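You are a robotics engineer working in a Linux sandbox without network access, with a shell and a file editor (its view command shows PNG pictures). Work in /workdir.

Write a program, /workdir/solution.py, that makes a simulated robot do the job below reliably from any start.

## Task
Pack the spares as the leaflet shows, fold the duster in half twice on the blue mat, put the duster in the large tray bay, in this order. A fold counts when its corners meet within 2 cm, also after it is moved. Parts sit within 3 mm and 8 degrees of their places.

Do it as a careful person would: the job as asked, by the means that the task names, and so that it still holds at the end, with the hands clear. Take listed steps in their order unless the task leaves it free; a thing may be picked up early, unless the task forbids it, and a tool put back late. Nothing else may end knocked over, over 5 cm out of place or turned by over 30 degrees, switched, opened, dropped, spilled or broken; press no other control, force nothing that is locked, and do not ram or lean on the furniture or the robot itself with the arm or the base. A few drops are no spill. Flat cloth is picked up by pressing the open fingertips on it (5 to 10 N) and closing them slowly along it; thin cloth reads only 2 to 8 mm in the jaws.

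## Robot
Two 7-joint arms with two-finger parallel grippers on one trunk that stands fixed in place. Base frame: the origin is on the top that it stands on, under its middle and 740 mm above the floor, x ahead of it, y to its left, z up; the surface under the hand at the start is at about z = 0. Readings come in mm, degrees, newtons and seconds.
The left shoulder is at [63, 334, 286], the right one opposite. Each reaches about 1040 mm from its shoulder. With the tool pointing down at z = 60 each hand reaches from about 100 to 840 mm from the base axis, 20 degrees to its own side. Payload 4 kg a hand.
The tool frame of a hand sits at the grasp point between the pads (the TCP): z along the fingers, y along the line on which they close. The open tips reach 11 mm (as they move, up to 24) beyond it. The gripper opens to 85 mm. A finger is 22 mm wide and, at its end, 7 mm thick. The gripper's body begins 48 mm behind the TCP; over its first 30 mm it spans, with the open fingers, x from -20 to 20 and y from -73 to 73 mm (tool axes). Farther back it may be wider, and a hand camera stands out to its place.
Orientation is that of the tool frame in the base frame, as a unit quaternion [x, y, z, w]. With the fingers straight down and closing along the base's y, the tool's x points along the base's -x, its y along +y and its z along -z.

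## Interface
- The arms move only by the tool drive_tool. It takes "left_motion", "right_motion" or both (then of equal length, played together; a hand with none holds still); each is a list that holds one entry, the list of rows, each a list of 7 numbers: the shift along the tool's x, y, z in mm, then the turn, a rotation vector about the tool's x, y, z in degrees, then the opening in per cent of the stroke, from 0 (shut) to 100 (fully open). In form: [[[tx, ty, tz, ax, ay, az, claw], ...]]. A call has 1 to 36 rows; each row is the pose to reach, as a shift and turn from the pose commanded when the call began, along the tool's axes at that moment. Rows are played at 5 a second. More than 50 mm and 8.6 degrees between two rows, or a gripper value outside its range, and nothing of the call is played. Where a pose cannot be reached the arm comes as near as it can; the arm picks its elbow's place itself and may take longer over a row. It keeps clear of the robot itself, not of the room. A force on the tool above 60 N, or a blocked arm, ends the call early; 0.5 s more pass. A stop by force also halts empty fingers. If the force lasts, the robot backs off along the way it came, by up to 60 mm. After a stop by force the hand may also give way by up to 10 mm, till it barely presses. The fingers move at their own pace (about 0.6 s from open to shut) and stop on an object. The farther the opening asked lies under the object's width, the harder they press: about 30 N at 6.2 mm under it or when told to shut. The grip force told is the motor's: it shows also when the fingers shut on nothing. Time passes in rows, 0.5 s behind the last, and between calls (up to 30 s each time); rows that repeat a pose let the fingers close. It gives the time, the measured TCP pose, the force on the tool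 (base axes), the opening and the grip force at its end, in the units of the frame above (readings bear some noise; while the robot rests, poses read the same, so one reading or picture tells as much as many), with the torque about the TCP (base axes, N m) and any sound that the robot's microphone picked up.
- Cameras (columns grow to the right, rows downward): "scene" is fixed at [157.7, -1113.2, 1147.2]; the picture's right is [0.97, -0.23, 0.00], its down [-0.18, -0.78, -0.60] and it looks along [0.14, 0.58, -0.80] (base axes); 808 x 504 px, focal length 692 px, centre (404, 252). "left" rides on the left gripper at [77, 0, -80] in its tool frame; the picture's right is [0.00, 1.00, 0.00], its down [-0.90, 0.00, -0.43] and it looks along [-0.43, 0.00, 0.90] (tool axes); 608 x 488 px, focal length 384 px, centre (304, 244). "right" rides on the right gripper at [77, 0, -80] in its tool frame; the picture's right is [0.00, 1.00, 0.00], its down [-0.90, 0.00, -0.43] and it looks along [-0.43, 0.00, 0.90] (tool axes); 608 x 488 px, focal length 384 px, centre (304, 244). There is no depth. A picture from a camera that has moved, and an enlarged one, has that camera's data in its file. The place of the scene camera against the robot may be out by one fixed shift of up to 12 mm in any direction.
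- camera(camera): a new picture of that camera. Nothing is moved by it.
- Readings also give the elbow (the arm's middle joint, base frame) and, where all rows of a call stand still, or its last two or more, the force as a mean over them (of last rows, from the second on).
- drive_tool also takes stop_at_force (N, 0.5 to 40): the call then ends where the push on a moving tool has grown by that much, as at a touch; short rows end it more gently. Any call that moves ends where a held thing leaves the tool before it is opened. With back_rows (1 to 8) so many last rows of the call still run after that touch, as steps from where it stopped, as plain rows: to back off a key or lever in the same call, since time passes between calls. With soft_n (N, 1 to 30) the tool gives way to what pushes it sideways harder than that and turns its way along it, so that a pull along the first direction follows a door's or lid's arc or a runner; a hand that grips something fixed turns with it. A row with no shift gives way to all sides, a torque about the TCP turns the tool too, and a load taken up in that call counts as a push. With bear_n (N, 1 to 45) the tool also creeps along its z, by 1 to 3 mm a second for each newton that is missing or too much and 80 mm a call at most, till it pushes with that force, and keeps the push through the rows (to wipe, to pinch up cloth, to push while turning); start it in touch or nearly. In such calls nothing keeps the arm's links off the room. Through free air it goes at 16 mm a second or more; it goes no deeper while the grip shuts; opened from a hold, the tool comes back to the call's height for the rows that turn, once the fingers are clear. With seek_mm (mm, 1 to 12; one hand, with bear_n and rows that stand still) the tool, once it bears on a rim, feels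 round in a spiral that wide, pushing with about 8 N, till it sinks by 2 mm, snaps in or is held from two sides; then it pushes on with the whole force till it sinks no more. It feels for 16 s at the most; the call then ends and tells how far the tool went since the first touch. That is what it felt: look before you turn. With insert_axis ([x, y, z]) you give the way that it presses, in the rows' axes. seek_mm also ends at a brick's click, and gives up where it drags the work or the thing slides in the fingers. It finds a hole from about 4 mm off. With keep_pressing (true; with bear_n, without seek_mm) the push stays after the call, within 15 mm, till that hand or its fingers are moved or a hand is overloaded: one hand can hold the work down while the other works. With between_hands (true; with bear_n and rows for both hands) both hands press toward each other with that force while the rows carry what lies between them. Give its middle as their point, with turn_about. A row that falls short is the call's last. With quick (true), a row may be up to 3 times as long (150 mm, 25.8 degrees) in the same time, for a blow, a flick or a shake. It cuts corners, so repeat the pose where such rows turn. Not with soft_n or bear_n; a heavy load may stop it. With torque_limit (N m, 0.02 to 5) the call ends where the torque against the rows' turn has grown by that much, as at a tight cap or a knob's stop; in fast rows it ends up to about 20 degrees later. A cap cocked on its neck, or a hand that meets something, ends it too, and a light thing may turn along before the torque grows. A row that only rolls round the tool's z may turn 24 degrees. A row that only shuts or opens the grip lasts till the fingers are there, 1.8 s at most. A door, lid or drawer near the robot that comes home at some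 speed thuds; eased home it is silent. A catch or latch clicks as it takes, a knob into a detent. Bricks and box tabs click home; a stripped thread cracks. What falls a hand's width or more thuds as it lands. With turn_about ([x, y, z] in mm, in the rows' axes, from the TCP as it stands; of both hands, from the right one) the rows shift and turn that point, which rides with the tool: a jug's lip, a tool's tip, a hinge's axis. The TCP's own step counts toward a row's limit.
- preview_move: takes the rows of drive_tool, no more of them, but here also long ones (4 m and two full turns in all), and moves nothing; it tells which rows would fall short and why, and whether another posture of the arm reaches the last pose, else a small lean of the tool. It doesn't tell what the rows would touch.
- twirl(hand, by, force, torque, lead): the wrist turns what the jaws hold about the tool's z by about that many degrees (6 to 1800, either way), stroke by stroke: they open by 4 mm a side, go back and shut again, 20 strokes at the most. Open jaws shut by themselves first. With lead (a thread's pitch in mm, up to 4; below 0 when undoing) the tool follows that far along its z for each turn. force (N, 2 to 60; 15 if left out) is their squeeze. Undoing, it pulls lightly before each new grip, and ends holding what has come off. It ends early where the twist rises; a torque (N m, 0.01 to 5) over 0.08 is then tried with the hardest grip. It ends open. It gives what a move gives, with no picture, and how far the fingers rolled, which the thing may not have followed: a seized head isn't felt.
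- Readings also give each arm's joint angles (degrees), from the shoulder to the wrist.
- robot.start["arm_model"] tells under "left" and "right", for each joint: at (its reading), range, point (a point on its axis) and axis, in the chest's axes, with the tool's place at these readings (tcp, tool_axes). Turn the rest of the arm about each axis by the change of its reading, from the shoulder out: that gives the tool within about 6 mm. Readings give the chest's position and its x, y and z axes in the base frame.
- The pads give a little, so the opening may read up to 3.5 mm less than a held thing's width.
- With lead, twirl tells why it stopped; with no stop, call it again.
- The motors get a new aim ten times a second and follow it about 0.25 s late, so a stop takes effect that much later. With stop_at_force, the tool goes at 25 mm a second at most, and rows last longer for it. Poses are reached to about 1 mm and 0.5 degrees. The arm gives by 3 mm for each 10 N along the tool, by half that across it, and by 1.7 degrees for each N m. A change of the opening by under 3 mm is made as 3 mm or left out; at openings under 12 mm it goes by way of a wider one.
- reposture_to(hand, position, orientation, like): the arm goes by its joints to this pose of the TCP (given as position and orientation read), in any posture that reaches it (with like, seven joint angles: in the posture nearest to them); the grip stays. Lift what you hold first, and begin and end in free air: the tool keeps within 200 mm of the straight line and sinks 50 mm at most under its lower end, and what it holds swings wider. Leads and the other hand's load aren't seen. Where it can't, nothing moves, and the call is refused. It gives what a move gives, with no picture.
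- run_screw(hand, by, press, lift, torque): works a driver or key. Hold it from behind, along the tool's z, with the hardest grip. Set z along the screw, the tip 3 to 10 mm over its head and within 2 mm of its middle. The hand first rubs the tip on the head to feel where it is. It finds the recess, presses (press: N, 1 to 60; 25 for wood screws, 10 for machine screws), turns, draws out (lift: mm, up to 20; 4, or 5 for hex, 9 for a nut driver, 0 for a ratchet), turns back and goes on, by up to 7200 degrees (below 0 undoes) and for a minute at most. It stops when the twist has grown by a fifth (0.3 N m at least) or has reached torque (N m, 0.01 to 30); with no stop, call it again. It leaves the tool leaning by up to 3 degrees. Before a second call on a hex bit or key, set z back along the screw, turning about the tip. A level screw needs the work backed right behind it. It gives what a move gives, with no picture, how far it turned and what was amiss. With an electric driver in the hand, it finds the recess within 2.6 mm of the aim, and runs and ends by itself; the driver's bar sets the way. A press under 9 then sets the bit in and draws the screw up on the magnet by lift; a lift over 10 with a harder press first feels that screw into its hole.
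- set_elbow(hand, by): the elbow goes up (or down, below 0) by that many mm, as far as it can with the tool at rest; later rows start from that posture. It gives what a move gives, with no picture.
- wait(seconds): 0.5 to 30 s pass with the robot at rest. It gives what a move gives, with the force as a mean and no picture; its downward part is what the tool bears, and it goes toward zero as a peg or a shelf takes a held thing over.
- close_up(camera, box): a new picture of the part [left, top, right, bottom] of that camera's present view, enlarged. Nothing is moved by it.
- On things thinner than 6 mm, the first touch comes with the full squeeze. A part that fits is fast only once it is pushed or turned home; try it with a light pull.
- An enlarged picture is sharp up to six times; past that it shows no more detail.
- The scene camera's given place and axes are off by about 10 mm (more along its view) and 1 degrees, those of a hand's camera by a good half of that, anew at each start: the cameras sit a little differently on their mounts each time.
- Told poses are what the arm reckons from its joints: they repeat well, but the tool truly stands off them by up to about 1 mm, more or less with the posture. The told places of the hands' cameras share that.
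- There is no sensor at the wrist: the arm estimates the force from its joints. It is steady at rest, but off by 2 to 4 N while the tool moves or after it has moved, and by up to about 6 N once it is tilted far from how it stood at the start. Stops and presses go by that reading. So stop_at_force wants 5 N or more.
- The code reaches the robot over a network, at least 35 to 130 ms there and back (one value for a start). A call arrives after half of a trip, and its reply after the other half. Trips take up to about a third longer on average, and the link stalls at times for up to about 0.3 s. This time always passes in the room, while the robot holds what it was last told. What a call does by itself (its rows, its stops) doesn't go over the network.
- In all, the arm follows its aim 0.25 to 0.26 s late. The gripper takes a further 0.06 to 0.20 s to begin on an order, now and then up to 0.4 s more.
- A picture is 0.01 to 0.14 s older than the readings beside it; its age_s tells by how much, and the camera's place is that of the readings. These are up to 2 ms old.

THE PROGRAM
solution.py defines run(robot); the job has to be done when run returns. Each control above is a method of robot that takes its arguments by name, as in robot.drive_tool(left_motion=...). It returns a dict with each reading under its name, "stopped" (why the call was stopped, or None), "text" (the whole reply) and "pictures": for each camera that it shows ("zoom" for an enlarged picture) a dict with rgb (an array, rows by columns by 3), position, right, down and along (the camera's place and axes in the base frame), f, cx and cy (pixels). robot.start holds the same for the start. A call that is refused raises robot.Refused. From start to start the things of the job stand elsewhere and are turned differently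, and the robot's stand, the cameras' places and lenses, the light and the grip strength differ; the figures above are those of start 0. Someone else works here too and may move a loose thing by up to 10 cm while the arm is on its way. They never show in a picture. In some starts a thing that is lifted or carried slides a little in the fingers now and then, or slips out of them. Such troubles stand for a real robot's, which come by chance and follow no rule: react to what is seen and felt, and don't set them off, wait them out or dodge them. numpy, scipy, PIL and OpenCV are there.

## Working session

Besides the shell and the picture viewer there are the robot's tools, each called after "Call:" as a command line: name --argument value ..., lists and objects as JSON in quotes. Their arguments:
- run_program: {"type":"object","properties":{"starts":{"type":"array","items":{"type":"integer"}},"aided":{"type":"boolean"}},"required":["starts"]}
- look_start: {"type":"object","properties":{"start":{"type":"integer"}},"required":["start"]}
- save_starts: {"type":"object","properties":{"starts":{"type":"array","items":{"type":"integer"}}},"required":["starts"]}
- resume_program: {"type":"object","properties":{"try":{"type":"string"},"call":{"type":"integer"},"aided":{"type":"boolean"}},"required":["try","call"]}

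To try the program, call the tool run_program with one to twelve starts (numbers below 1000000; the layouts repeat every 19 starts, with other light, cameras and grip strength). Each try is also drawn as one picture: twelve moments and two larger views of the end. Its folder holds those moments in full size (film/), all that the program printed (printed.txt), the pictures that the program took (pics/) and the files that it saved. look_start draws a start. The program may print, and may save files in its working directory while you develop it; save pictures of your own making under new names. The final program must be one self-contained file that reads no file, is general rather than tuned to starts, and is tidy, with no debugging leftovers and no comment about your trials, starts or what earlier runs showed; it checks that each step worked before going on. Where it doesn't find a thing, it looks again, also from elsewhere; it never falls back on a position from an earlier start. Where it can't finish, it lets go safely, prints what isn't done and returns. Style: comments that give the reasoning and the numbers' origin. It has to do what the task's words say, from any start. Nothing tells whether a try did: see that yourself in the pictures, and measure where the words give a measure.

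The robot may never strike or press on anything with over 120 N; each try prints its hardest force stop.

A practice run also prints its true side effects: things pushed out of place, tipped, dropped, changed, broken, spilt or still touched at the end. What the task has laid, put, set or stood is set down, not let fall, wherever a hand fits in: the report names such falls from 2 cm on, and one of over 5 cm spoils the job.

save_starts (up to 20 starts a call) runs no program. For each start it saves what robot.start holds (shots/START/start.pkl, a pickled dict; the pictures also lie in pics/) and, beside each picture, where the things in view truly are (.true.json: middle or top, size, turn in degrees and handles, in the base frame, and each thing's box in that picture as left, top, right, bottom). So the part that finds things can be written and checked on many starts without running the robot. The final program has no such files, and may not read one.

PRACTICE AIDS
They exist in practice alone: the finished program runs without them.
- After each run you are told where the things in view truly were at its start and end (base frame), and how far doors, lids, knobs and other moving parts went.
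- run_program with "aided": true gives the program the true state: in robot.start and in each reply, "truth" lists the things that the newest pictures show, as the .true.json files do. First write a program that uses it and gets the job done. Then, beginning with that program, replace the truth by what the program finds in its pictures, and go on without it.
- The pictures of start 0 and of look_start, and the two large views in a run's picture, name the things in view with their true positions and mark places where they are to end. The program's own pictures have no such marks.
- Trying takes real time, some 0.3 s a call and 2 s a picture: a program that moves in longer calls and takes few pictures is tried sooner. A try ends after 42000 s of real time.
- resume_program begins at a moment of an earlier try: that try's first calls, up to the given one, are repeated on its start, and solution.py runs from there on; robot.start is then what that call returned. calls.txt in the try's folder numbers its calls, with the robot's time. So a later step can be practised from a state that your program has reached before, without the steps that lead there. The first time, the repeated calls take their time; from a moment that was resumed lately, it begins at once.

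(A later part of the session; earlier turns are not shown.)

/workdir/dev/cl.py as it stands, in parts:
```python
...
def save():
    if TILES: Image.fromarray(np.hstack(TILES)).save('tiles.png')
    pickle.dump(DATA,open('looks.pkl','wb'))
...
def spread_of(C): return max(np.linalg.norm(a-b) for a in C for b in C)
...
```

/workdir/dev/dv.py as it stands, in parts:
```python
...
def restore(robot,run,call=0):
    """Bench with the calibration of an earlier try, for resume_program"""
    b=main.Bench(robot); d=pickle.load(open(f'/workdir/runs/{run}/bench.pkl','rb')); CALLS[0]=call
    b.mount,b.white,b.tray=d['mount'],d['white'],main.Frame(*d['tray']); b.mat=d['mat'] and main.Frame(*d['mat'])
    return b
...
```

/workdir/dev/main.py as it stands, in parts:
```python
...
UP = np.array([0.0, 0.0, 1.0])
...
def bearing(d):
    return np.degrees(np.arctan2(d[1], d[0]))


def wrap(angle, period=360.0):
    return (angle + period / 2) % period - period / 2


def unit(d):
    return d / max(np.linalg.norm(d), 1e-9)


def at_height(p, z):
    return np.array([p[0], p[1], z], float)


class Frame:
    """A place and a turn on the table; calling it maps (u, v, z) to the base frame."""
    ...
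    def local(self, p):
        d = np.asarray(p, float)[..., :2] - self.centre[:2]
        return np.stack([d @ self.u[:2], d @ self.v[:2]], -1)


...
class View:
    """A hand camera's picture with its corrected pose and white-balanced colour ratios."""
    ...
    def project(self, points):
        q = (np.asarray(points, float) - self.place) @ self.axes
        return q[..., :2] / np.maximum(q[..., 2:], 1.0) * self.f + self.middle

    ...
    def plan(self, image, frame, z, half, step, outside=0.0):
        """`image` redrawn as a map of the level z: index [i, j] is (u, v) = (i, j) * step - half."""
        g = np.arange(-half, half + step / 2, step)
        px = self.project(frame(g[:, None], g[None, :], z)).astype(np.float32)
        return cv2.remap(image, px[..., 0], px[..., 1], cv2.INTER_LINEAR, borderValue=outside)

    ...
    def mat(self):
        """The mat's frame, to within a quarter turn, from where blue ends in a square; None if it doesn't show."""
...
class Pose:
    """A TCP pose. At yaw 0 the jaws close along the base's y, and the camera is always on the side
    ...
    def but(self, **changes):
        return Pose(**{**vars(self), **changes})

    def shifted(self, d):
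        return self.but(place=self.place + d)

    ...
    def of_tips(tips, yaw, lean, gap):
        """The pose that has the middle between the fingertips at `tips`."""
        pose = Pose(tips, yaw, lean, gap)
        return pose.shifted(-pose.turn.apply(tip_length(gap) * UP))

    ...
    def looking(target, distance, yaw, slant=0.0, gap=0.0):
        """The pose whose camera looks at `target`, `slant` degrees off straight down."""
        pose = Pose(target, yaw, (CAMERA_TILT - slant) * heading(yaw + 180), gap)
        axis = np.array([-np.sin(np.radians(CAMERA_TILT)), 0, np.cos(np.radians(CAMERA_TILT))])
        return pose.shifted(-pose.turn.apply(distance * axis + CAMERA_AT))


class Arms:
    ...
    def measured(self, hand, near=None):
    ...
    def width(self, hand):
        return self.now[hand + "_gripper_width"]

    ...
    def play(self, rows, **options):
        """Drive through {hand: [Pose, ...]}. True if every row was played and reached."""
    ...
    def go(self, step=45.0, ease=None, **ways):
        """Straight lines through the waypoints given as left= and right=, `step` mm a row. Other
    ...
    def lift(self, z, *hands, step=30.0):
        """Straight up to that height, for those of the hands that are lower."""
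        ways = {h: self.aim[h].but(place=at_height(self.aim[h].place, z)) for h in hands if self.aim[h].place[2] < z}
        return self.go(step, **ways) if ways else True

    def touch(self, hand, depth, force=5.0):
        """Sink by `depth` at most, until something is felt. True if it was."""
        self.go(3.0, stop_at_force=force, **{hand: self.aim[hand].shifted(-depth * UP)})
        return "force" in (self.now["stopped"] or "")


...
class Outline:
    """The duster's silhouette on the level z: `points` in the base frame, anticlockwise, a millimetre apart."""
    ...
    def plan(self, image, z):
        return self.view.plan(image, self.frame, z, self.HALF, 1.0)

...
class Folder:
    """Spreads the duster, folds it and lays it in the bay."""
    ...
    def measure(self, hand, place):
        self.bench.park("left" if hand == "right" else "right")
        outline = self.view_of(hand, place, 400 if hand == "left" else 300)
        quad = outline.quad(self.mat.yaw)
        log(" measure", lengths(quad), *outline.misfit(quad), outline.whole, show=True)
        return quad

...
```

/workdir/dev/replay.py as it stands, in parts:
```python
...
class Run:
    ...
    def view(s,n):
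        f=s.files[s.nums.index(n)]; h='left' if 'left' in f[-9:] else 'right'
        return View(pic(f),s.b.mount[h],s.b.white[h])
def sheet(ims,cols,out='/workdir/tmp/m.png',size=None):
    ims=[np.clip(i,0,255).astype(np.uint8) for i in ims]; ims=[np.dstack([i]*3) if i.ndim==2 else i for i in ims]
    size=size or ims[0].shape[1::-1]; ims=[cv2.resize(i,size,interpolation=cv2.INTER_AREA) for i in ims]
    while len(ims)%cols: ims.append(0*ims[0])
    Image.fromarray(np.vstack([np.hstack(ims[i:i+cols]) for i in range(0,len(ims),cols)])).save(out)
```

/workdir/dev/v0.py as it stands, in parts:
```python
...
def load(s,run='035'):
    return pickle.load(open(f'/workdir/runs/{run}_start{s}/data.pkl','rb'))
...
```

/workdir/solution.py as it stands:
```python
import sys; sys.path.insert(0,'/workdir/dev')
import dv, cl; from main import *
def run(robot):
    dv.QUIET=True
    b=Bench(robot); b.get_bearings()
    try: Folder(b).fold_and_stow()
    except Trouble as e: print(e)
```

```bash
cd /workdir && cat dev/src/b_see.py; cat dev/tiles.py dev/lg.sh dev/build.sh dev/replay.py; ls runs | tail -20
```

```text
# --------------------------------------------------------------------------- pictures

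def soft(margin, width):
    return np.clip(0.5 + margin / width, 0, 1).astype(np.float32)


class View:
    """A hand camera's picture with its corrected pose and white-balanced colour ratios."""

    def __init__(self, picture, mount=np.zeros(6), white=np.ones(3)):
        self.rgb = np.asarray(picture["rgb"], np.float32)
        self.f = picture["f"]
        self.middle = np.array([picture["cx"], picture["cy"]]) - 0.5
        axes = np.array([picture[k] for k in ("right", "down", "along")], float).T
        self.told = np.array(picture["position"], float), Rotation.from_matrix(axes).as_matrix()
        self.set_mount(mount)
        self.set_white(white)

    def set_mount(self, mount):
        place, axes = self.told
        self.place = place + axes @ mount[:3]
        self.axes = axes @ Rotation.from_rotvec(mount[3:], degrees=True).as_matrix()

    def set_white(self, white):
        # Log ratios don't change with exposure or shade; the 6 counts tame the grain in the dark.
        logs = np.log(cv2.GaussianBlur(self.rgb, (0, 0), 0.7) / np.float32(white) + 6)
        self.rg, self.bg = logs[..., 0] - logs[..., 1], logs[..., 2] - logs[..., 1]
        self.light = logs[..., 1]
        self.maps = {}

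    def project(self, points):
        q = (np.asarray(points, float) - self.place) @ self.axes
        return q[..., :2] / np.maximum(q[..., 2:], 1.0) * self.f + self.middle

    def hit(self, pixels, z):
        """Where the rays of these pixels meet the level z."""
        n = (np.asarray(pixels, float) - self.middle) / self.f
        rays = np.concatenate([n, np.ones_like(n[..., :1])], -1) @ self.axes.T
        return self.place + rays * ((z - self.place[2]) / np.minimum(rays[..., 2:], -1e-3))

    def plan(self, image, frame, z, half, step, outside=0.0):
        """`image` redrawn as a map of the level z: index [i, j] is (u, v) = (i, j) * step - half."""
        g = np.arange(-half, half + step / 2, step)
        px = self.project(frame(g[:, None], g[None, :], z)).astype(np.float32)
        return cv2.remap(image, px[..., 0], px[..., 1], cv2.INTER_LINEAR, borderValue=outside)

    def colour(self, name):
        """How much each pixel has that colour, 0 to 1. The limits lie midway between the colour
        and what surrounds it: wood has rg 0.23 and bg -0.39, the tray 0 and 0, the mat -0.28 and 0.24."""
        if name not in self.maps:
            rg, bg = self.rg, self.bg
            rule = {
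                "red": lambda: soft(rg - 0.6, 0.4) * soft(bg + 0.55, 0.15),
                "green": lambda: soft(-0.22 - rg, 0.4) * soft(-0.18 - bg, 0.15),
                "blue": lambda: soft(bg - 0.3, 0.35),
                "yellow": lambda: soft(-0.74 - bg, 0.45) * soft(0.36 - rg, 0.1),
                "amber": lambda: soft(rg - bg - 0.95, 0.4) * soft(0.56 - rg, 0.1) * soft(rg - 0.2, 0.1),
                "copper": lambda: soft(rg - 0.5, 0.2) * soft(-0.5 - bg, 0.3),
                "brown": lambda: soft(rg - 0.17, 0.25) * soft(-0.3 - self.shade(), 0.2),
                "black": lambda: soft(-0.9 - self.shade(), 0.35) * soft(0.3 - abs(rg), 0.15) * soft(0.4 - abs(bg), 0.2),
                # Steel and white plastic: the tray, which sets the white balance, is 0.12 bluer than they are.
                "plain": lambda: np.maximum(self.colour("bright") * soft(rg - bg - 0.01, 0.04), soft(0.5 - rg + bg, 0.15)
                                            * soft(cv2.GaussianBlur(rg - bg, (0, 0), 1.5) - 0.06, 0.06) * soft(self.shade() + 1, 0.3)),
                "white": lambda: self.pale(0.19) * soft(self.shade() + 0.14, 0.15),
                "bright": lambda: self.pale(0.19) * soft(self.shade() - 0.1, 0.1),
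                "wood": lambda: soft(0.11 - abs(rg - 0.24), 0.04) * soft(0.16 - abs(bg + 0.42), 0.06),
                "mat": lambda: soft(bg - rg - 0.1, 0.5),
                "orange": lambda: soft(rg - 0.42, 0.2) * soft(rg - bg - 0.7, 0.2),   # the duster has rg 0.6, bg -1
            }
            self.maps[name] = rule[name]()
        return self.maps[name]

    def pale(self, limit):
        return soft(limit - abs(self.bg), 0.2) * soft(limit - 0.02 - abs(self.rg), 0.1)

    def shade(self):
        """Log lightness against the tray's floor (wood is 0.22 darker), as the exposure changes with the view."""
        if "shade" not in self.maps:
            grey = (abs(self.rg) < 0.03) & (abs(self.bg) < 0.04) & (self.light > np.median(self.light) - 0.3)
            wood = self.colour("wood") > 0.5
            level = np.percentile(self.light[grey], 70) if grey.mean() > 0.08 else \
                np.median(self.light[wood]) + 0.22 if wood.mean() > 0.02 else np.median(self.light)
            self.maps["shade"] = self.light - level
        return self.maps["shade"]

    def outline(self, centre, size, band, yaw=0.0):
        """Pixel outline of an upright cylinder (equal sizes) or box between two heights."""
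        if size[0] == size[1]:
            a = np.linspace(0, 2 * np.pi, 40, endpoint=False)
            u, v = np.cos(a), np.sin(a)
        else:
            u, v = np.array([1, 1, -1, -1]), np.array([1, -1, -1, 1])
        frame = Frame(centre, yaw)
        rims = [frame(u * size[0] / 2, v * size[1] / 2, z) for z in band]
        return cv2.convexHull(self.project(np.concatenate(rims)).astype(np.float32))[:, 0]

    def match(self, likeness, shape, centre, z, reach):
        """Slide a silhouette over a colour map. `shape(paint, centre)` gives its inside and the part
        that may have any colour. Returns the best centre and the contrast to the fringe (1 is perfect)."""
        centre, quality = at_height(centre, z), 0.0
        for _ in range(2):
            px = self.project(centre)
            scale = self.f / max((centre - self.place) @ self.axes[:, 2], 40.0)
            half, slide = int(44 * scale) + 4, int(reach * scale) + 2
            corner = np.round(px).astype(int) - half
            if not (0 <= px[0] < likeness.shape[1] and 0 <= px[1] < likeness.shape[0]):
                return centre, 0.0

            def paint(polygon):
                fine = np.zeros((8 * half + 4, 8 * half + 4), np.uint8)
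                cv2.fillConvexPoly(fine, np.round(((polygon - corner + 0.5) * 4 - 0.5) * 16).astype(np.int32), 1, shift=4)
                return fine

            inside, free = shape(paint, centre)
            fringe = (cv2.distanceTransform(1 - inside, cv2.DIST_L2, 3) < max(10 * scale, 8)) & (inside == 0)
            inside, fringe = (np.float32(m & (free == 0)) for m in (inside > 0, fringe))
            kernel = inside / max(inside.sum(), 1) - fringe / max(fringe.sum(), 1)
            kernel = 16 * cv2.resize(kernel, (2 * half + 1,) * 2, interpolation=cv2.INTER_AREA)
            pad = half + slide + 1
            x, y = corner - slide + pad
            window = np.pad(likeness, pad)[y:y + 2 * (half + slide) + 1, x:x + 2 * (half + slide) + 1]
            score = cv2.matchTemplate(window, kernel, cv2.TM_CCORR)
            smooth = cv2.GaussianBlur(score, (0, 0), 0.8)
            i, j = np.array(np.unravel_index(smooth[1:-1, 1:-1].argmax(), (2 * slide - 1,) * 2)) + 1
            vertex = [0.5 * (a - c) / min(a - 2 * b + c, -1e-6) for a, b, c in (smooth[i, j - 1:j + 2], smooth[i - 1:i + 2, j])]
            centre = self.hit(px + np.array([j, i]) - slide + np.clip(vertex, -1, 1), z)
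            quality, reach = float(score[i, j]), 2.0
        return centre, quality

    def holder(self, spare, tray, reach):
        """Centre and quality of the empty holder of a part."""
        inner = np.array(spare.size) + 2 * spare.play
        # Of the white frame only the top is lighter than the floor.
        band = (RING_TOP, RING_TOP) if spare.boxy else (TRAY_FLOOR, RING_TOP)

        def shape(paint, c):
            low, high = (paint(self.outline(c, inner, [z], tray.yaw)) for z in band)
            return paint(self.outline(c, inner + 2 * RING_WALL, band, tray.yaw)) - (low & high), 0 * low

        # On the grey floor half of a ring's own tint is enough to tell it.
        tint = {"amber": -0.45 - self.bg, "yellow": -0.55 - self.bg, "red": self.rg - 0.5}
        likeness = soft(tint[spare.holder], 0.5) if spare.holder in tint else self.colour(spare.holder)
        return self.match(likeness, shape, tray(*spare.seat), np.mean(band), reach)

    def part(self, spare, near, reach, seated=False):
        """Foot, turn (None if it shows none) and quality of a part standing at the height of `near`."""
        floor = near[2]
        band = floor + np.array((spare.height,) * 2 if spare.boxy else spare.band)
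        likeness = self.colour("white" if spare.boxy else spare.colour)
        # Cap, tip or label cover a part of the colour: (width, heights) of what to leave out.
        cover = {"amber": (18, (47, 62)), "blue": (27, (32,)), "black": (1, (34,)), "plain": (12, (32,))}
        width, heights = cover.get(spare.colour, (9, (31, 38)))

        def fit(centre, yaw, reach):
            def shape(paint, c):
                inside = paint(self.outline(c, spare.size, band, yaw))
                free = paint(self.outline(c, (width, width), np.array(heights) + floor))
                if seated:   # the holder has the part's colour, so leave it out too
                    outer = np.array(spare.size) + 2 * (spare.play + RING_WALL + 1)
                    free |= paint(self.outline(c, outer, (floor, RING_TOP), yaw)) & (1 - inside)
                return inside, free
            return self.match(likeness, shape, centre, band.mean(), reach)

        if spare.boxy:
            # Its sides are white too, but lie in half shade: keep what is nearly as light as the top.
            plan = self.plan(np.where(likeness > 0.5, self.light, 0).astype(np.float32), Frame(near, 0), band[1], 20, 1)
            top = np.percentile(plan[plan > 0], 85) if (plan > 0).any() else 0.0
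            likeness = likeness * soft(self.light - top + 0.09, 0.08)
            yaw = self.grain(likeness, near, band[1], 24 + min(reach, 6))
            centre, _ = fit(near, yaw, reach)
            yaw = self.grain(likeness, centre, band[1], 24)
            centre, quality = fit(centre, yaw, 2)
        else:
            centre, quality = fit(near, 0.0, reach)
            yaw = self.grain(soft(0.3 - self.bg, 0.4), centre, band[1], 16) if spare.colour == "blue" else None
        return at_height(centre, floor), yaw, quality

    def printed(self, centre):
        """Whether the white face with this centre bears letters."""
        face = self.plan(self.light, Frame(centre, 0), centre[2], 6, 0.5)
        return np.ptp(np.percentile(face, (10, 90))) > 0.15

    def grain(self, likeness, centre, z, radius):
        """Direction of the long side of the oblong patch (a label, a box's top) round `centre`."""
        patch = self.plan(likeness, Frame(centre, 0), z, radius, 0.25)
        g = np.linspace(-radius, radius, len(patch))
        mask = np.uint8((patch > 0.5) & (np.hypot(g[:, None], g[None, :]) < radius))
        mask = cv2.morphologyEx(mask, cv2.MORPH_CLOSE, np.ones((7, 7), np.uint8))
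        blobs = cv2.findContours(mask, cv2.RETR_EXTERNAL, cv2.CHAIN_APPROX_SIMPLE)[0]
        if not blobs:
            return 0.0
        m = cv2.moments(cv2.convexHull(max(blobs, key=cv2.contourArea)))
        return np.degrees(0.5 * np.arctan2(2 * m["mu11"], m["mu02"] - m["mu20"]))

    def spots(self, colour):
        """Pixels of each patch of a colour that isn't far too large or small for a part."""
        labels, _ = ndimage.label(ndimage.binary_opening(self.colour(colour) > 0.5, np.ones((4, 4))))
        for k, box in enumerate(ndimage.find_objects(labels), 1):
            pixels = np.argwhere(labels[box] == k)[:, ::-1] + (box[1].start, box[0].start)
            centre = self.hit(pixels.mean(axis=0), 20)
            area = len(pixels) * ((centre - self.place) @ self.axes[:, 2] / self.f) ** 2
            if 50 < area < 5000 and np.linalg.norm(centre - self.place) < 900:
                yield pixels

    def tray(self):
        """The tray's frame, from the pattern of its bright rings; None if they don't show."""
        middle, half, step = self.hit(self.middle, RING_TOP), 400, 2.0
        frame, maps = Frame(middle, 0), []
        g = np.hypot(*np.mgrid[-16:17, -16:17]) * step
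        for spare in RINGED:
            r = spare.size[0] / 2 + spare.play + RING_WALL / 2
            on, off = np.float32(abs(g - r) < 3), np.float32(abs(g - r - 9) < 2)
            plan = self.plan(self.colour(spare.holder), frame, 12, half, step)
            maps.append(cv2.dilate(cv2.filter2D(plan, -1, on / on.sum() - off / off.sum()), np.ones((3, 3))))
        best = (0.0, None)
        for yaw in range(-180, 180, 2):
            offsets = [Frame((0, 0), yaw)(s.seat[0], s.seat[1] - 97)[:2] / step for s in RINGED]
            score = sum(np.roll(m, -np.round(o).astype(int), (0, 1)) for m, o in zip(maps, offsets))
            if score.max() > best[0]:
                rows = frame(*(np.array(np.unravel_index(score.argmax(), score.shape)) * step - half))
                best = (score.max(), Frame(rows - 97 * heading(yaw + 90), yaw))
        return best[1] if best[0] > 1.0 else None   # at least two or three rings agree

    def mat(self):
        """The mat's frame, to within a quarter turn, from where blue ends in a square; None if it doesn't show."""
        frame, half, step = Frame(self.hit(self.middle, MAT_TOP), 0), 500, 5.0
        blue = self.plan(self.colour("mat"), frame, MAT_TOP, half, step)
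        best = (0.0, None)
        for yaw in range(0, 90, 2):
            beyond = abs(Frame((0, 0), yaw).local(np.dstack(np.mgrid[-62:63, -62:63] * step))).max(axis=2) - MAT_HALF
            on, off = (np.float32(abs(beyond - side) < 12) for side in (-12, 12))
            score = cv2.filter2D(blue, -1, on / on.sum() - off / off.sum(), borderType=cv2.BORDER_CONSTANT)
            if score.max() > best[0]:
                best = (score.max(), Frame(frame(*(np.array(np.unravel_index(score.argmax(), score.shape)) * step - half)), yaw))
        return best[1] if best[0] > 0.35 else None   # more than one side agrees

    def mat_edge(self, side, reach):
        """Pixels of the mat's edge that the frame `side` points at, wherever wood adjoins it."""
        along, out = np.meshgrid(np.arange(-180, 181, 15), np.arange(-reach, reach + 0.1, 0.5), indexing="ij")
        px = self.project(side(MAT_HALF + out, along, MAT_TOP)).astype(np.float32)
        blue, wood, red = (cv2.remap(image, px[..., 0], px[..., 1], cv2.INTER_LINEAR)
                           for image in (self.colour("mat"), self.colour("wood"), self.rgb[..., 0].copy()))
        clear = (blue[:, :3].mean(axis=1) > 0.8) & (wood[:, -3:].mean(axis=1) > 0.4)
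        rise = np.maximum(np.gradient(red, axis=1), 0) ** 3 + 1e-9
        return self.project(side(MAT_HALF + (rise * out).sum(axis=1) / rise.sum(axis=1), along[:, 0], MAT_TOP))[clear]


def fit_mount(views, misses, frame, mount):
    """Bundle adjustment: the camera's error on its mount and a thing's frame that together explain
    where it showed. `misses(frame)` gives what is left unexplained, in pixels."""
    def residuals(x):
        for view in views:
            view.set_mount(x[:6])
        # Weak priors: a mount is out by about 6 mm (more along the view) and 0.6 degrees; marks are read to 0.3 px.
        return np.concatenate(misses(Frame(x[6:8], x[8])) + [0.3 * x[:6] / (6, 6, 15, 0.6, 0.6, 0.6)])

    x = least_squares(residuals, np.r_[mount, frame.centre[:2], frame.yaw], method="lm").x
    x = least_squares(residuals, x, loss="soft_l1", f_scale=0.4).x
    return x[:6], Frame(x[6:8], x[8]), float(np.median(np.abs(residuals(x)[:-6])))


def fit_pose(spare, views, known, colour, seeds, rounds=9, crowd=1500):
    """Foot, rotation and quality (0 to 1) of a part that may lie any way: a crowd of guesses, each
    with its stretch of that `colour` at one of `seeds`, is bred toward the pose whose surface best covers
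    its colours in all views. `known(view)` masks what else may have those colours."""
    rng = np.random.default_rng(0)
    proofs = []
    for view in views:
        proof = np.array([2 * view.colour(band[0]) - 1 for band in spare.bands])
        proofs.append(np.pad(np.where(known(view) & (proof > 0), 0.2 * proof, proof), ((0, 0), (1, 1), (1, 1))))
    pivot = spare.skin[spare.colours == colour, 2].mean() * UP
    telling = (spare.colours == spare.colour) | (spare.colours == "copper")

    def rate(places, turns):
        matrices = turns.as_matrix().transpose(0, 2, 1)
        points, normals = places[:, None] + (spare.skin - pivot) @ matrices, spare.normals @ matrices
        agreed = matched = shown = 0.0
        for view, proof in zip(views, proofs):
            ray = view.place - places
            facing = np.maximum(normals @ (ray / np.linalg.norm(ray, axis=1, keepdims=True))[..., None], 0)[..., 0]
            px = np.clip(np.round(view.project(points)).astype(int) + 1, 0, np.array(proof.shape[:0:-1]) - 1)
            votes = facing * proof[spare.paint, px[..., 1], px[..., 0]]
            agreed += votes.sum(axis=1) / len(views)
            matched += np.maximum(votes, 0) @ telling
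            shown += facing @ telling
        # It can't reach into the table, and of two poses that look alike it is in the lower, resting one.
        sunk = np.maximum(-points[..., 2].min(axis=1), 0)
        upward = abs(matrices[:, :, 2])
        resting = upward.max(axis=1) if spare.boxy else np.maximum(upward[:, 2], np.hypot(upward[:, 0], upward[:, 1]))
        merit = agreed - 2 * sunk - 0.15 * points[..., 2].mean(axis=1) + 5 * resting ** 60
        return merit, matched / (shown + 1)

    places = seeds[rng.integers(len(seeds), size=crowd)]
    # Two thirds of the guesses begin standing or lying flat, the rest anyhow.
    tilts = np.c_[rng.uniform(0, 360, crowd), 90 * rng.integers(3, size=crowd), 90 * rng.integers(2, size=crowd)]
    tilts[::3, 1:] = rng.uniform(0, 180, tilts[::3, 1:].shape)
    turns = Rotation.from_euler("ZYZ", tilts, degrees=True)
    for k in range(rounds):
        merit, quality = rate(places, turns)
        # Fewer and fewer parents, so that a pose and its reverse both get their chance.
        best = np.argsort(-merit)[:max(4, crowd // 8 >> k)]
        result = places[best[0]] - turns[best[0]].apply(pivot), turns[best[0]], float(quality[best[0]])
        parents = best[np.arange(crowd) % len(best)]
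        spread = 0.75 ** k * rng.normal(size=(2, crowd, 3)) * rng.random((2, crowd, 1))
        spread[1, rng.random(crowd) < 0.5, :2] = 0   # half of the children only swivel
        spread[:, :len(best)] = 0
        places = places[parents] + 7 * spread[0]
        turns = Rotation.from_rotvec(35 * spread[1], degrees=True) * turns[parents]
    return result
import sys,glob
from PIL import Image
# tiles.py scale cols glob.. : one row (or more) per run
sc,cols=float(sys.argv[1]),int(sys.argv[2]); rows=[]
for pat in sys.argv[3:]:
    pat,_,sl=pat.partition('@')
    for f in sorted(glob.glob(f'/workdir/runs/{pat}/tiles.png')):
        im=Image.open(f); ts=[im.crop((i,0,i+210,230)) for i in range(0,im.size[0],210)]
        if sl: ts=eval(f'ts[{sl}]')
        rows+=[ts[i:i+cols] for i in range(0,len(ts),cols)]
W=max(map(len,rows)); M=Image.new('RGB',(210*W,230*len(rows)))
for r,ts in enumerate(rows):
    for c,t in enumerate(ts): M.paste(t,(210*c,230*r))
M.resize((int(M.size[0]*sc),int(M.size[1]*sc)),Image.LANCZOS).save('/workdir/tmp/m.png')
#!/bin/bash
# lg.sh glob regex : matching log lines of each run on one line
for r in /workdir/runs/$1; do echo "== ${r##*/}"; grep -E "$2" $r/log.txt | sed "s/  */ /g; s/[(),']//g; s/\[ /[/g; s/ \]/]/g; s/\. / /g; s/\.\]/]/g" | cut -c1-${3:-200} | tr '\n' ' '; echo; done
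#!/bin/bash
cat /workdir/dev/src/*.py > /workdir/dev/main.py
import sys,glob,json,os,re,pickle; sys.path.insert(0,'/workdir/dev')
import numpy as np, cv2, main
from main import *
from PIL import Image
np.set_printoptions(precision=1,suppress=True,linewidth=170)
def pic(f):
    d=json.load(open(f[:-4]+'.json')); d=d.get('camera',d) if isinstance(d.get('camera'),dict) else d
    d['rgb']=np.array(Image.open(f).convert('RGB')); return d
class Run:
    def __init__(s,name):
        s.dir='/workdir/runs/'+name; s.files=sorted(glob.glob(s.dir+'/pics/*.png'),key=lambda f:int(os.path.basename(f).split('_')[0]))
        s.files=[f for f in s.files if '/000_' not in f]
        b=s.b=Bench.__new__(Bench); b.mount={h:np.zeros(6) for h in HANDS}; b.white={h:np.ones(3) for h in HANDS}
        if os.path.exists(s.dir+'/bench.pkl'):
            d=pickle.load(open(s.dir+'/bench.pkl','rb')); b.mount,b.white=d['mount'],d['white']; b.tray=Frame(*d['tray']); b.mat=d.get('mat') and Frame(*d['mat'])
        else:
            it=iter(s.files); b.look=lambda hand,pose=None: View(pic(next(it)),b.mount[hand],b.white[hand]); b.park=lambda h:None
            b.get_bearings()
        s.nums=[int(l.split()[0]) for l in open(s.dir+'/calls.txt') if 'camera' in l or 'close_up' in l][-len(s.files):]
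    def view(s,n):
        f=s.files[s.nums.index(n)]; h='left' if 'left' in f[-9:] else 'right'
        return View(pic(f),s.b.mount[h],s.b.white[h])
def sheet(ims,cols,out='/workdir/tmp/m.png',size=None):
    ims=[np.clip(i,0,255).astype(np.uint8) for i in ims]; ims=[np.dstack([i]*3) if i.ndim==2 else i for i in ims]
    size=size or ims[0].shape[1::-1]; ims=[cv2.resize(i,size,interpolation=cv2.INTER_AREA) for i in ims]
    while len(ims)%cols: ims.append(0*ims[0])
    Image.fromarray(np.vstack([np.hstack(ims[i:i+cols]) for i in range(0,len(ims),cols)])).save(out)
040_start4
041_start2
041_start3
041_start4
042_start2
042_start3
042_start4
043_start13
044_start13
045_start0
045_start13
045_start14
045_start6
046_start0
047_start0
047_start13
047_start14
047_start2
047_start4
047_start6
```

```bash
cd /workdir && python3 dev/tiles.py 0.75 11 '047_*' && bash dev/lg.sh '047_*' 'truth|measure' 110 | cut -c1-1500; ls runs/047_start0 runs/047_start0/film; cat shots/0/pics/*scene.true.json 2>/dev/null | python3 -c "
import json,sys
d=json.load(sys.stdin)
for t in (d if isinstance(d,list) else d.get('things',d)):
    if 'uster' in str(t)[:200]: print(t)
"
```

```text
== 047_start0
[31] truth [[-41 -61 16] [38 -17 5] [51 -2 18] [-16 104 4]] 0.24 [43] truth [[-99 63 4] [67 84 7] [-38 107 6] [-177 134 8]] 0.4 [58] truth [[-38 51 9] [142 186 5] [-53 19 5] [-146 114 7]] 0.46 [75] truth [[173 -71 4] [157 193 10] [-94 198 8] [-97 -71 14]] 0.96 [90] truth [[158 129 4] [145 132 12] [-119 142 7] [-117 138 4]] 0.49 [90] measure [277.9 141.3 269.8 132.3] [12.8 6.3 0.7 2.1] 8.56 False [103] truth [[158 129 4] [144 132 10] [156 138 10] [142 134 17]] 0.27 [103] measure [135.5 142.3 136.4 136.6] [3.7 3.9 3.9 1.3] 4.48 True [117] truth [[358 -85 5] [384 -118 13] [388 -132 19] [390 -116 13]]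 0.22 [117] measure [137.5 149.5 146 103.2] [7.4 11.2 2.4 8.7] 8.53 True 
== 047_start13
[31] truth [[-41 -64 16] [36 -19 5] [51 -4 18] [-16 101 4]] 0.24 [43] truth [[19 122 4] [57 90 12] [-143 128 7] [-135 181 4]] 0.22 [58] truth [[12 -14 4] [152 213 14] [8 229 2] [-140 114 4]] 0.7 [75] truth [[-102 -70 4] [138 -43 4] [142 214 1] [-106 182 28]] 0.94 [92] truth [[-122 -55 4] [132 -67 4] [159 199 13] [-88 205 27]] 0.95 [108] truth [[168 -63 6] [155 194 1] [-109 200 7] [-91 -66 23]] 0.97 [122] truth [[173 -45 5] [159 218 1] [-107 213 5] [-91 -53 23]] 0.99 [138] truth [[149 141 10] [136 135 8] [-124 143 8] [-120 140 4]] 0.49 [138] measure [281.1 140.6 272.5 136.9] [7.3 8.9 2.7 2.1] 11.21 True [151] truth [[149 142 5] [137 136 5] [153 122 36] [6 169 9]] 0.32 [151] measure [217.7 157 132.9 136.3] [13.8 7.8 0.1 2.8] 16.75 True [165] truth [[388 -118 14] [394 -108 11] [388 -131 30] [327 -78 11]] 0.23 [165] measure [132.5 159.1 139.9 114.2] [13.1 21.1 4.4 17.6] 12.07 True 
== 047_start14
[31] truth [[-40 -64 16] [37 -20 5] [52 -5 18] [-15 100 4]] 0.24 [43] truth [[-85 52 4] [69 76 8] [-15 106 4] [-189 139 10]] 0.36 [58] truth [[-59 56 5] [137 205 6] [-20 34 4] [-148 125 22]] 0.44 [68] !! stopped in row 13 left hand: the held thing left the tool; the commanded pose is now the measured one [75] truth [[71 23 4] [99 180 41] [36 -16 15] [146 30 4]] 0.35 [77] truth [[71 23 4] [99 180 41] [36 -16 15] [146 30 4]] 0.35 [95] truth [[104 -5 5] [135 206 17] [-83 213 9] [-65 -53 9]] 0.72 [112] truth [[160 194 16] [-96 164 4] [-100 -52 25] [152 -73 16]] 0.92 [129] truth [[157 204 9] [-95 194 1] [-125 -46 23] [137 -68 7]] 0.97 [147] truth [[-107 203 8] [-77 -43 4] [169 -65 10] [167 195 10]] 0.96 
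== 047_start2
[31] truth [[-43 -61 16] [36 -16 5] [49 -2 18] [-18 104 4]] 0.24 [43] truth [[-71 75 4] [51 91 6] [-36 119 6] [-157 148 6]] 0.27 [58] truth [[-53 58 9] [155 192 9] [-24 32 4] [-150 124 6]] 0.43 [71] truth [[-49 55 18] [156 198 6] [-27 32 4] [-150 123 5]] 0.43 [84] truth [[-39 44 6] [158 219 11] [-24 29 4] [-151 124 5]] 0.43 [96] truth [[-155 178 15] [41 48 6] [89 -2 4] [13 135 4]] 0.41 [102] !! stopped in row 4 right hand: the held thing left the tool; the commanded pose is now the measured one [110] truth [[-163 205 21] [-151 -29 20] [-76 5 4] [-160 3 4]] 0.36 [126] truth [[-104 185 20] [137 124 17] [159 72 4] [17 -45 8]] 0.67 [128] truth [[-104 185 20] [137 124 17] [159 72 4] [17 -45 8]] 0.67 [149] truth [[-130 180 26] [130 133 5] [183 45 8] [-40 -55 6]] 0.77 
== 047_start4
[31] truth [[-43 -62 16] [34 -18 5] [49 -3 18] [-18 103 4]] 0.24 [43] truth [[-81 74 4] [45 84 6] [-25 103 4] [-165 162 4]] 0.28 [58] truth [[-38 66 5] [134 190 18] [-32 33 19] [-143 152 45]] 0.45 [68] !! stopped in row 3 left hand: the held thing left the tool; the commanded pose is now the measured one [75] truth [[139 24 4] [138 208 9] [134 -13 46] [97 -15 11]] 0.33 [77] truth [[139 24 4] [138 208 9] [134 -13 46] [97 -15 11]] 0.33 [93] truth [[76 150 4] [-124 197 2] [37 12 4] [140 117 4]] 0.49 [95] truth [[76 150 4] [-124 197 2] [37 12 4] [140 117 4]] 0.49 [107] truth [[81 90 4] [-57 103 4] [-126 170 21] [-13 40 20]] 0.3 [122] truth [[178 168 39] [30 60 19] [-126 173 38] [60 171 40]] 0.4 [124] truth [[178 168 39] [30 60 19] [-126 173 38] [60 171 40]] 0.4 [142] truth [[183 159 17] [50 32 20] [-191 139 8] [16 135 39]] 0.51 [159] truth [[178 -56 5] [163 214 12] [-101 204 15] [-78 -46 18]] 0.93 [175] truth [[162 123 4] [143 139 16] [-126 136 21] [-92 139 4]] 0.49 [175] measure [277.5 139.7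 281.7 128.9] [7.9 10.7 2.2 2.9] 8.4 False [188] truth [[162 123 4] [142 143 14] [178 113 4] [128 119 31]] 0.26 [188] measure [153.7 140.1 140.1 137.1] [20.9 7.7 3.3 4.6] 13.86 True [202] truth [[390 -115 18] [395 -101 23] [388 -138 14] [383 -99 31]] 0.27 [202] measure [143 135.7 133.9 158.3] [4.6 4 1.7 11.1] 9.69 True 
== 047_start6
[31] truth [[-39 -62 16] [39 -18 5] [53 -3 18] [-15 103 4]] 0.24 [43] truth [[-59 89 26] [41 76 4] [-31 108 4] [-159 128 19]] 0.28 [58] truth [[-49 62 6] [145 209 15] [-22 26 4] [-116 120 8]] 0.46 [66] !! stopped in row 8 left hand: the held thing left the tool; the commanded pose is now the measured one [74] truth [[60 -43 6] [149 201 19] [19 -28 11] [126 -28 6]] 0.37 [76] truth [[60 -43 6] [149 201 19] [19 -28 11] [126 -28 6]] 0.37 [93] truth [[179 -56 4] [157 218 14] [-110 202 9] [-84 -56 13]] 0.96 [112] truth [[158 199 1] [-109 206 3] [-112 -60 7] [145 -57 7]] 0.94 [129] truth [[-107 200 3] [-99 -68 4] [148 -73 7] [152 195 6]] 0.92 [145] truth [[-116 141 15] [-111 135 16] [157 137 5] [147 142 13]] 0.5 [145] measure [261.2 140.6 259.3 131.3] [2.2 7.9 1.8 0.3] 4.88 False [158] truth [[140 134 23] [127 138 16] [157 137 4] [148 143 11]] 0.27 [158] measure [151.4 136.1 140.9 136] [9.3 3.3 5.5 0.9] 5.67 True [172] truth [[221 68 27] [390 -90 15] [200 83 7] [193 78 4]] 0.36 [172] measure [127 163.4 163.2 240.3] [2.3 18.9 1.1 6.9] 26.38 False 
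runs/047_start0:
bench.pkl
calls.txt
film
film.png
log.txt
looks.pkl
pics
printed.txt
solution.py
tiles.png

runs/047_start0/film:
00_0s.png
01_18s.png
02_39s.png
03_54s.png
04_73s.png
05_98s.png
06_121s.png
07_144s.png
08_170s.png
09_191s.png
10_227s.png
11_269s.png
{'name': 'duster', 'centre': [184.0, -192.0, 23.0], 'corners': [[257.0, -252.0, 4.0], [275.0, -135.0, 19.0], [106.0, -166.0, 31.0], [86.0, -217.0, 16.0]], 'top_z': 65.0, 'own_corners': [[86.0, -217.0, 16.0], [173.0, -241.0, 5.0], [193.0, -240.0, 18.0], [220.0, -118.0, 4.0]], 'lies_open': 0.24, 'box': [285, 195, 372, 251]}
```

View /workdir/tmp/m.png

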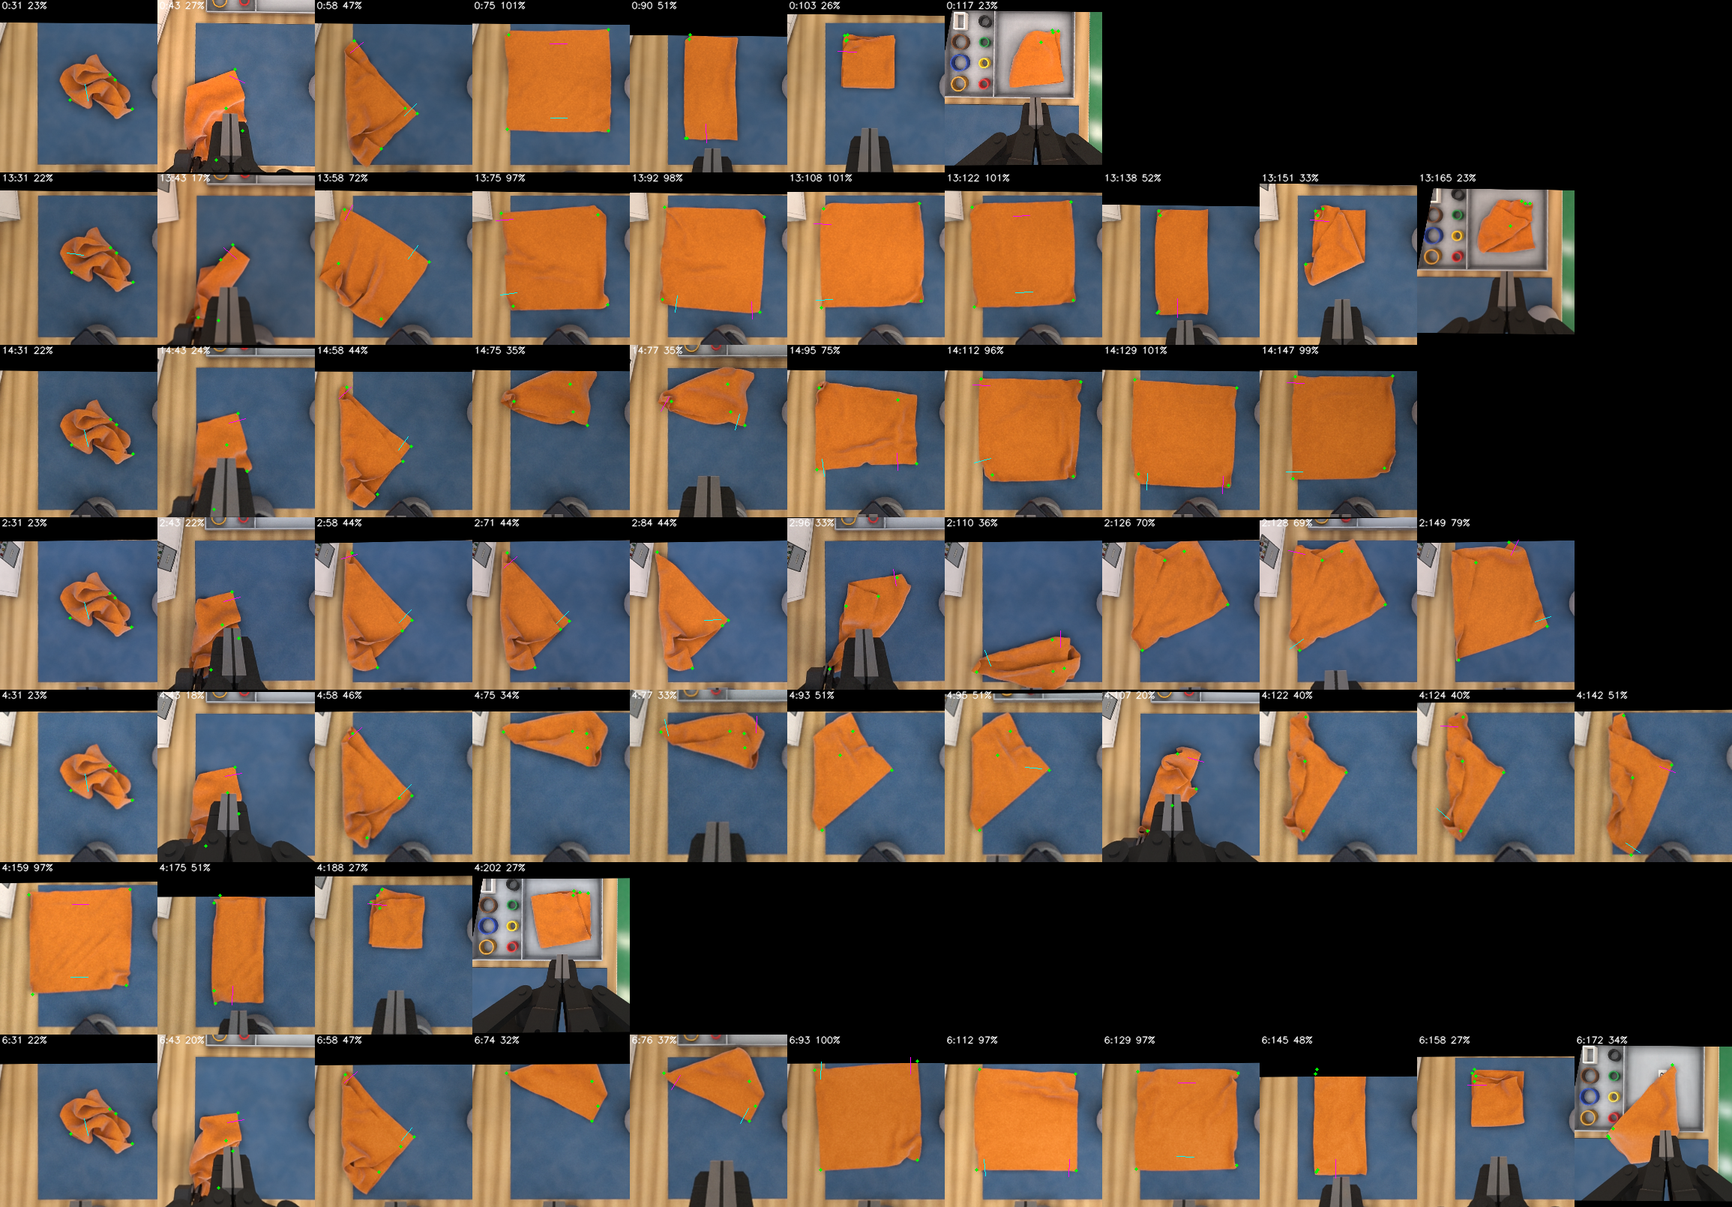

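```bash
cd /workdir && for r in 0 13 4 6; do echo "== $r"; grep -E 'pinched|held' runs/047_start$r/log.txt | tail -6 | tr -d "(),'" | tr '\n' ';'; echo; done; ls dev; sed -n 1,60p runs/032*/solution.py; nproc
```

```text
== 0
[82]   pinched l 28 3.9 r 29 2.8;[85]   held 2 2.8;[96]   pinched r 29 5.6;[97]   held 4.8;[109]   pinched r 30 9.2;[112]   held 8.4;
== 13
[130]   pinched l 29 2.0 r 29 2.0;[133]   held 2 2;[144]   pinched r 28 10.8;[145]   held 9.6;[157]   pinched r 30 6.8;[160]   held 3.2;
== 4
[167]   pinched l 28 1.9 r 29 4.9;[170]   held 1.9 2.3;[181]   pinched r 28 9.5;[182]   held 8.4;[194]   pinched r 33 5.3;[197]   held 3;
== 6
[137]   pinched l 28 5.1 r 29 5.4;[140]   held 2 2.4;[151]   pinched r 29 5.1;[152]   held 2.7;[164]   pinched r 30 10.5;[167]   held 8.8;
__pycache__
base.py
build.sh
cl.py
droptest.py
dv.py
lg.sh
main.py
mc.py
mont.py
ov.py
replay.py
src
tiles.py
v0.py
import sys; sys.path.insert(0,'/workdir/dev')
from base import *
def run(robot):
    mode,at,w,ins,roll=variant([('hem',135,50,38,9),('hem',110,46,32,11),('fold',72,42,26,11)])
    g=Rig(robot); M=g.M=Mat((124,-166)); R=down(225)
    g.pic('left'); C=g.cs('start')
    g.go(left=(M(-150,350,350),down(135)))
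    if mode=='hem':
        R=down(135)
        g.go(right=(M(at,120,150),R,w/.85))
        print(shove(g,'right',M(at,137),-V,135,w=w,inside=ins,roll=roll)); print(spread(g.cs('pinched'))); g.pic('right')
        g.go(right=[(M(at,100,70),R),(M(at,70,130),R),(M(at,70,200),R)],step=15); print(spread(g.cs('hang'))); g.pic('scene')
        g.go(right=[(M(260,20,200),down(90))],step=20)
    else:
        g.go(right=(M(60,at,150),R,w/.85))
        print(shove(g,'right',M(40,at),U,225,w=w,inside=ins,roll=roll,lean=5)); g.cs('pinched'); g.pic('right')
        R=down(225,5,225)
        g.go(right=[(M(80,at,70),R),(M(130,at,130),R),(M(150,at,200),R)],step=15); print(spread(g.cs('hang'))); g.pic('scene')
        g.go(right=[(M(260,20,200),down(135))],step=20)
    g.go(right=[(M(300,-69,200),down(45,10,135)),(M(245,-69,190),down(45,10,135))],step=20)
    for u,z,l in [(250,150,10),(275,125,7),(320,90,0),(360,55,0 if mode=='hem' else -10),(390,35,0 if mode=='hem' else -25)]:
        g.go(right=(M(u,-69,z),down(45,l,135)),step=12)
    g.cs('laid'); g.pic('scene')
    g.grip(3,right=30/.85)
    g.go(right=(g.cmd['right'][0]+[0,0,80],None),step=10)
    g.go(right=(*view_pose(M(330,-69),300,135,0),0)); g.pic('right'); print(spread(g.cs('end')))
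2
```

```bash
cd /workdir && python3 - <<'E'
import sys; sys.path.insert(0,'dev')
from replay import *
ims=[]
for s,c in ((0,103),(0,117),(13,151),(4,188),(4,202),(6,158)):
    r=Run(f'047_start{s}'); v=r.view(c); o=Outline(v,8)
    ims.append(v.plan(v.rgb,Frame(o.middle,r.b.mat.yaw+180),8,110,0.5))
sheet(ims,3)
E
```

```text
(no output)
```

View /workdir/tmp/m.png

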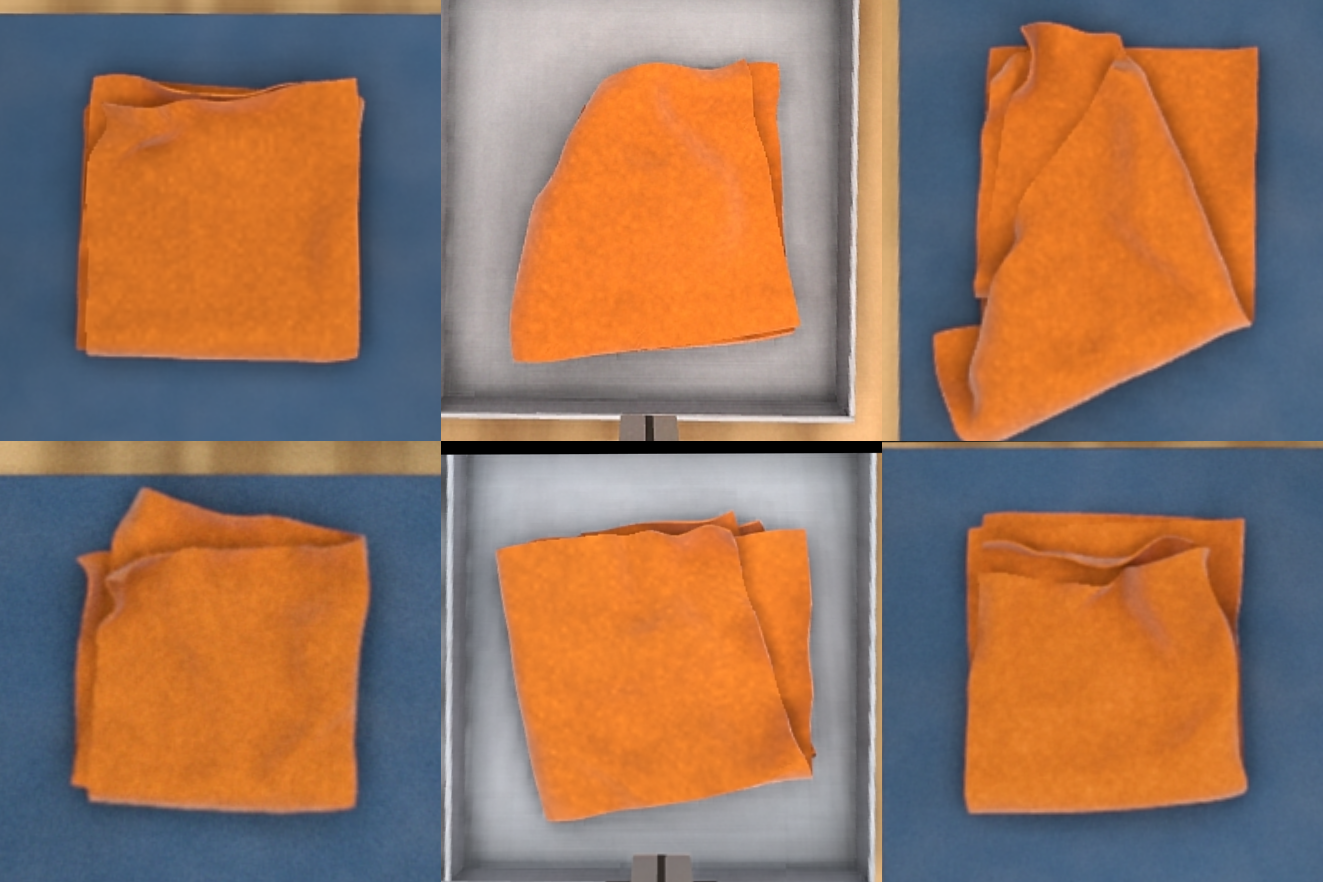

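```bash
cd /workdir && grep -n "def variant" -A6 dev/base.py; cat > dev/ex.py <<'E'
"""dev: experiment helpers"""
import sys,os,re; sys.path.insert(0,'/workdir/dev')
import dv, cl, main, numpy as np, cv2
from main import *
from PIL import Image
def variant(vs,first):
    return vs[(int(re.search(r'runs/(\d+)_',os.getcwd()).group(1))-first)%len(vs)]
SHOTS=[]
def keep(im,text='',size=(320,240)):
    im=cv2.resize(np.clip(im,0,255).astype(np.uint8),size,interpolation=cv2.INTER_AREA)
    cv2.putText(im,text,(2,12),0,.45,(255,255,255),1,cv2.LINE_AA); SHOTS.append(im)
    Image.fromarray(np.hstack(SHOTS)).save('shots.png')
def zoom(b,hand,target,half,text=''):
    pic=b.robot.camera(camera=hand)['pictures'][hand] if not hasattr(b,'_v') else None
    v=View(pic,b.mount[hand]); x,y=v.project(target); s=half*v.f/np.linalg.norm(target-v.place)
    box=[int(max(x-s*4/3,0)),int(max(y-s,0)),int(min(x+s*4/3,607)),int(min(y+s,487))]
    r=b.robot.close_up(camera=hand,box=box); keep(r['pictures']['zoom']['rgb'],text); return r
def truth(b,r=None):
    r=r or b.robot.camera(camera='scene')
    t=next((t for t in r.get('truth',[]) if t['name']=='duster'),None)
    if not t or 'own_corners' not in t: return None
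    C=np.array(t['own_corners']); return np.c_[b.mat.local(C),C[:,2]]
def show(C): return 'none' if C is None else ' '.join(','.join(str(int(round(x))) for x in c) for c in C)+f' |{cl.spread_of(C):.0f}'
E
cat > dev/shots.py <<'E'
import sys,glob
from PIL import Image
sc,cols=float(sys.argv[1]),int(sys.argv[2]); rows=[]
for pat in sys.argv[3:]:
    pat,_,sl=pat.partition('@')
    for f in sorted(glob.glob(f'/workdir/runs/{pat}/shots.png')):
        im=Image.open(f); ts=[im.crop((i,0,i+320,240)) for i in range(0,im.size[0],320)]
        if sl: ts=eval(f'ts[{sl}]')
        rows+=[ts[i:i+cols] for i in range(0,len(ts),cols)]
W=max(map(len,rows)); M=Image.new('RGB',(320*W,240*len(rows)))
for r,ts in enumerate(rows):
    for c,t in enumerate(ts): M.paste(t,(320*c,240*r))
M.resize((int(M.size[0]*sc),int(M.size[1]*sc)),Image.LANCZOS).save('/workdir/tmp/m.png')
E
cat > solution.py <<'E'
import sys; sys.path.insert(0,'/workdir/dev')
from ex import *
def run(robot):
    b=dv.restore(robot,'047_start6',158); F=Folder(b); a=b.arms; mat=b.mat
    a.aim['left']=a.measured('left',135).but(gap=0); a.aim['right']=a.measured('right',135).but(gap=0)
    quad=F.measure('left',mat(70,70)); along=unit(quad[0]-quad[1]); inward=np.cross(along,UP)
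    hem=quad[0]-41*along
    a.go(left=Pose.looking(at_height(hem+20*inward,10),260,F.yaw,68))
    # heights under load
    for name,p in (('mat',hem-25*inward),('4',hem+70*inward-40*along)):
        a.go(right=[Pose(at_height(p,120),135,gap=0),Pose(at_height(p,50),135)]); a.touch('right',30,5); zs=[]
        for n in (3,7,20):
            a.play({'right':[a.aim['right']]*6},bear_n=n); zs.append(round(a.measured('right').place[2],1))
        print(name,zs); a.lift(100,'right')
    g=Pose.of_tips(hem+13*inward,135+wrap(bearing(along)+180-135),9*inward,50.0)
    a.go(right=g.shifted(85*UP)); a.go(15.,right=g.shifted(18*UP)); a.touch('right',27)
    for gaps in ([50,50,50],[46,42,38],[34,30],[26,22],[18,14],[0,0,0]):
        g0=a.aim['right'].gap
        a.play({'right':[a.aim['right'].shifted(inward*(max(g0,8)-max(x,8))/2).but(gap=x) for x in gaps]},bear_n=7)
        r=zoom(b,'left',at_height(hem+18*inward,15),32,str(gaps[-1])); print(gaps[-1],a.measured('right').place[2],a.width('right'),show(truth(b,r)))
    a.lift(50,'right',step=8); r=zoom(b,'left',at_height(hem+18*inward,25),40,'up');print(show(truth(b,r)))
    a.lift(75,'right',step=8); r=zoom(b,'left',at_height(hem+18*inward,35),50,'up');print(show(truth(b,r)))
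E
```

```text
140:def variant(vs):
141-    import os
142-    f='/workdir/tmp/cnt'; n=int(open(f).read()) if os.path.exists(f) else 0
143-    open(f,'w').write(str(n+1)); v=vs[n%len(vs)]; print('VAR',v); return v
144-def spread(C):
145-    return np.array([np.linalg.norm(C[i]-C[j]) for i in range(4) for j in range(i)]).round()
```

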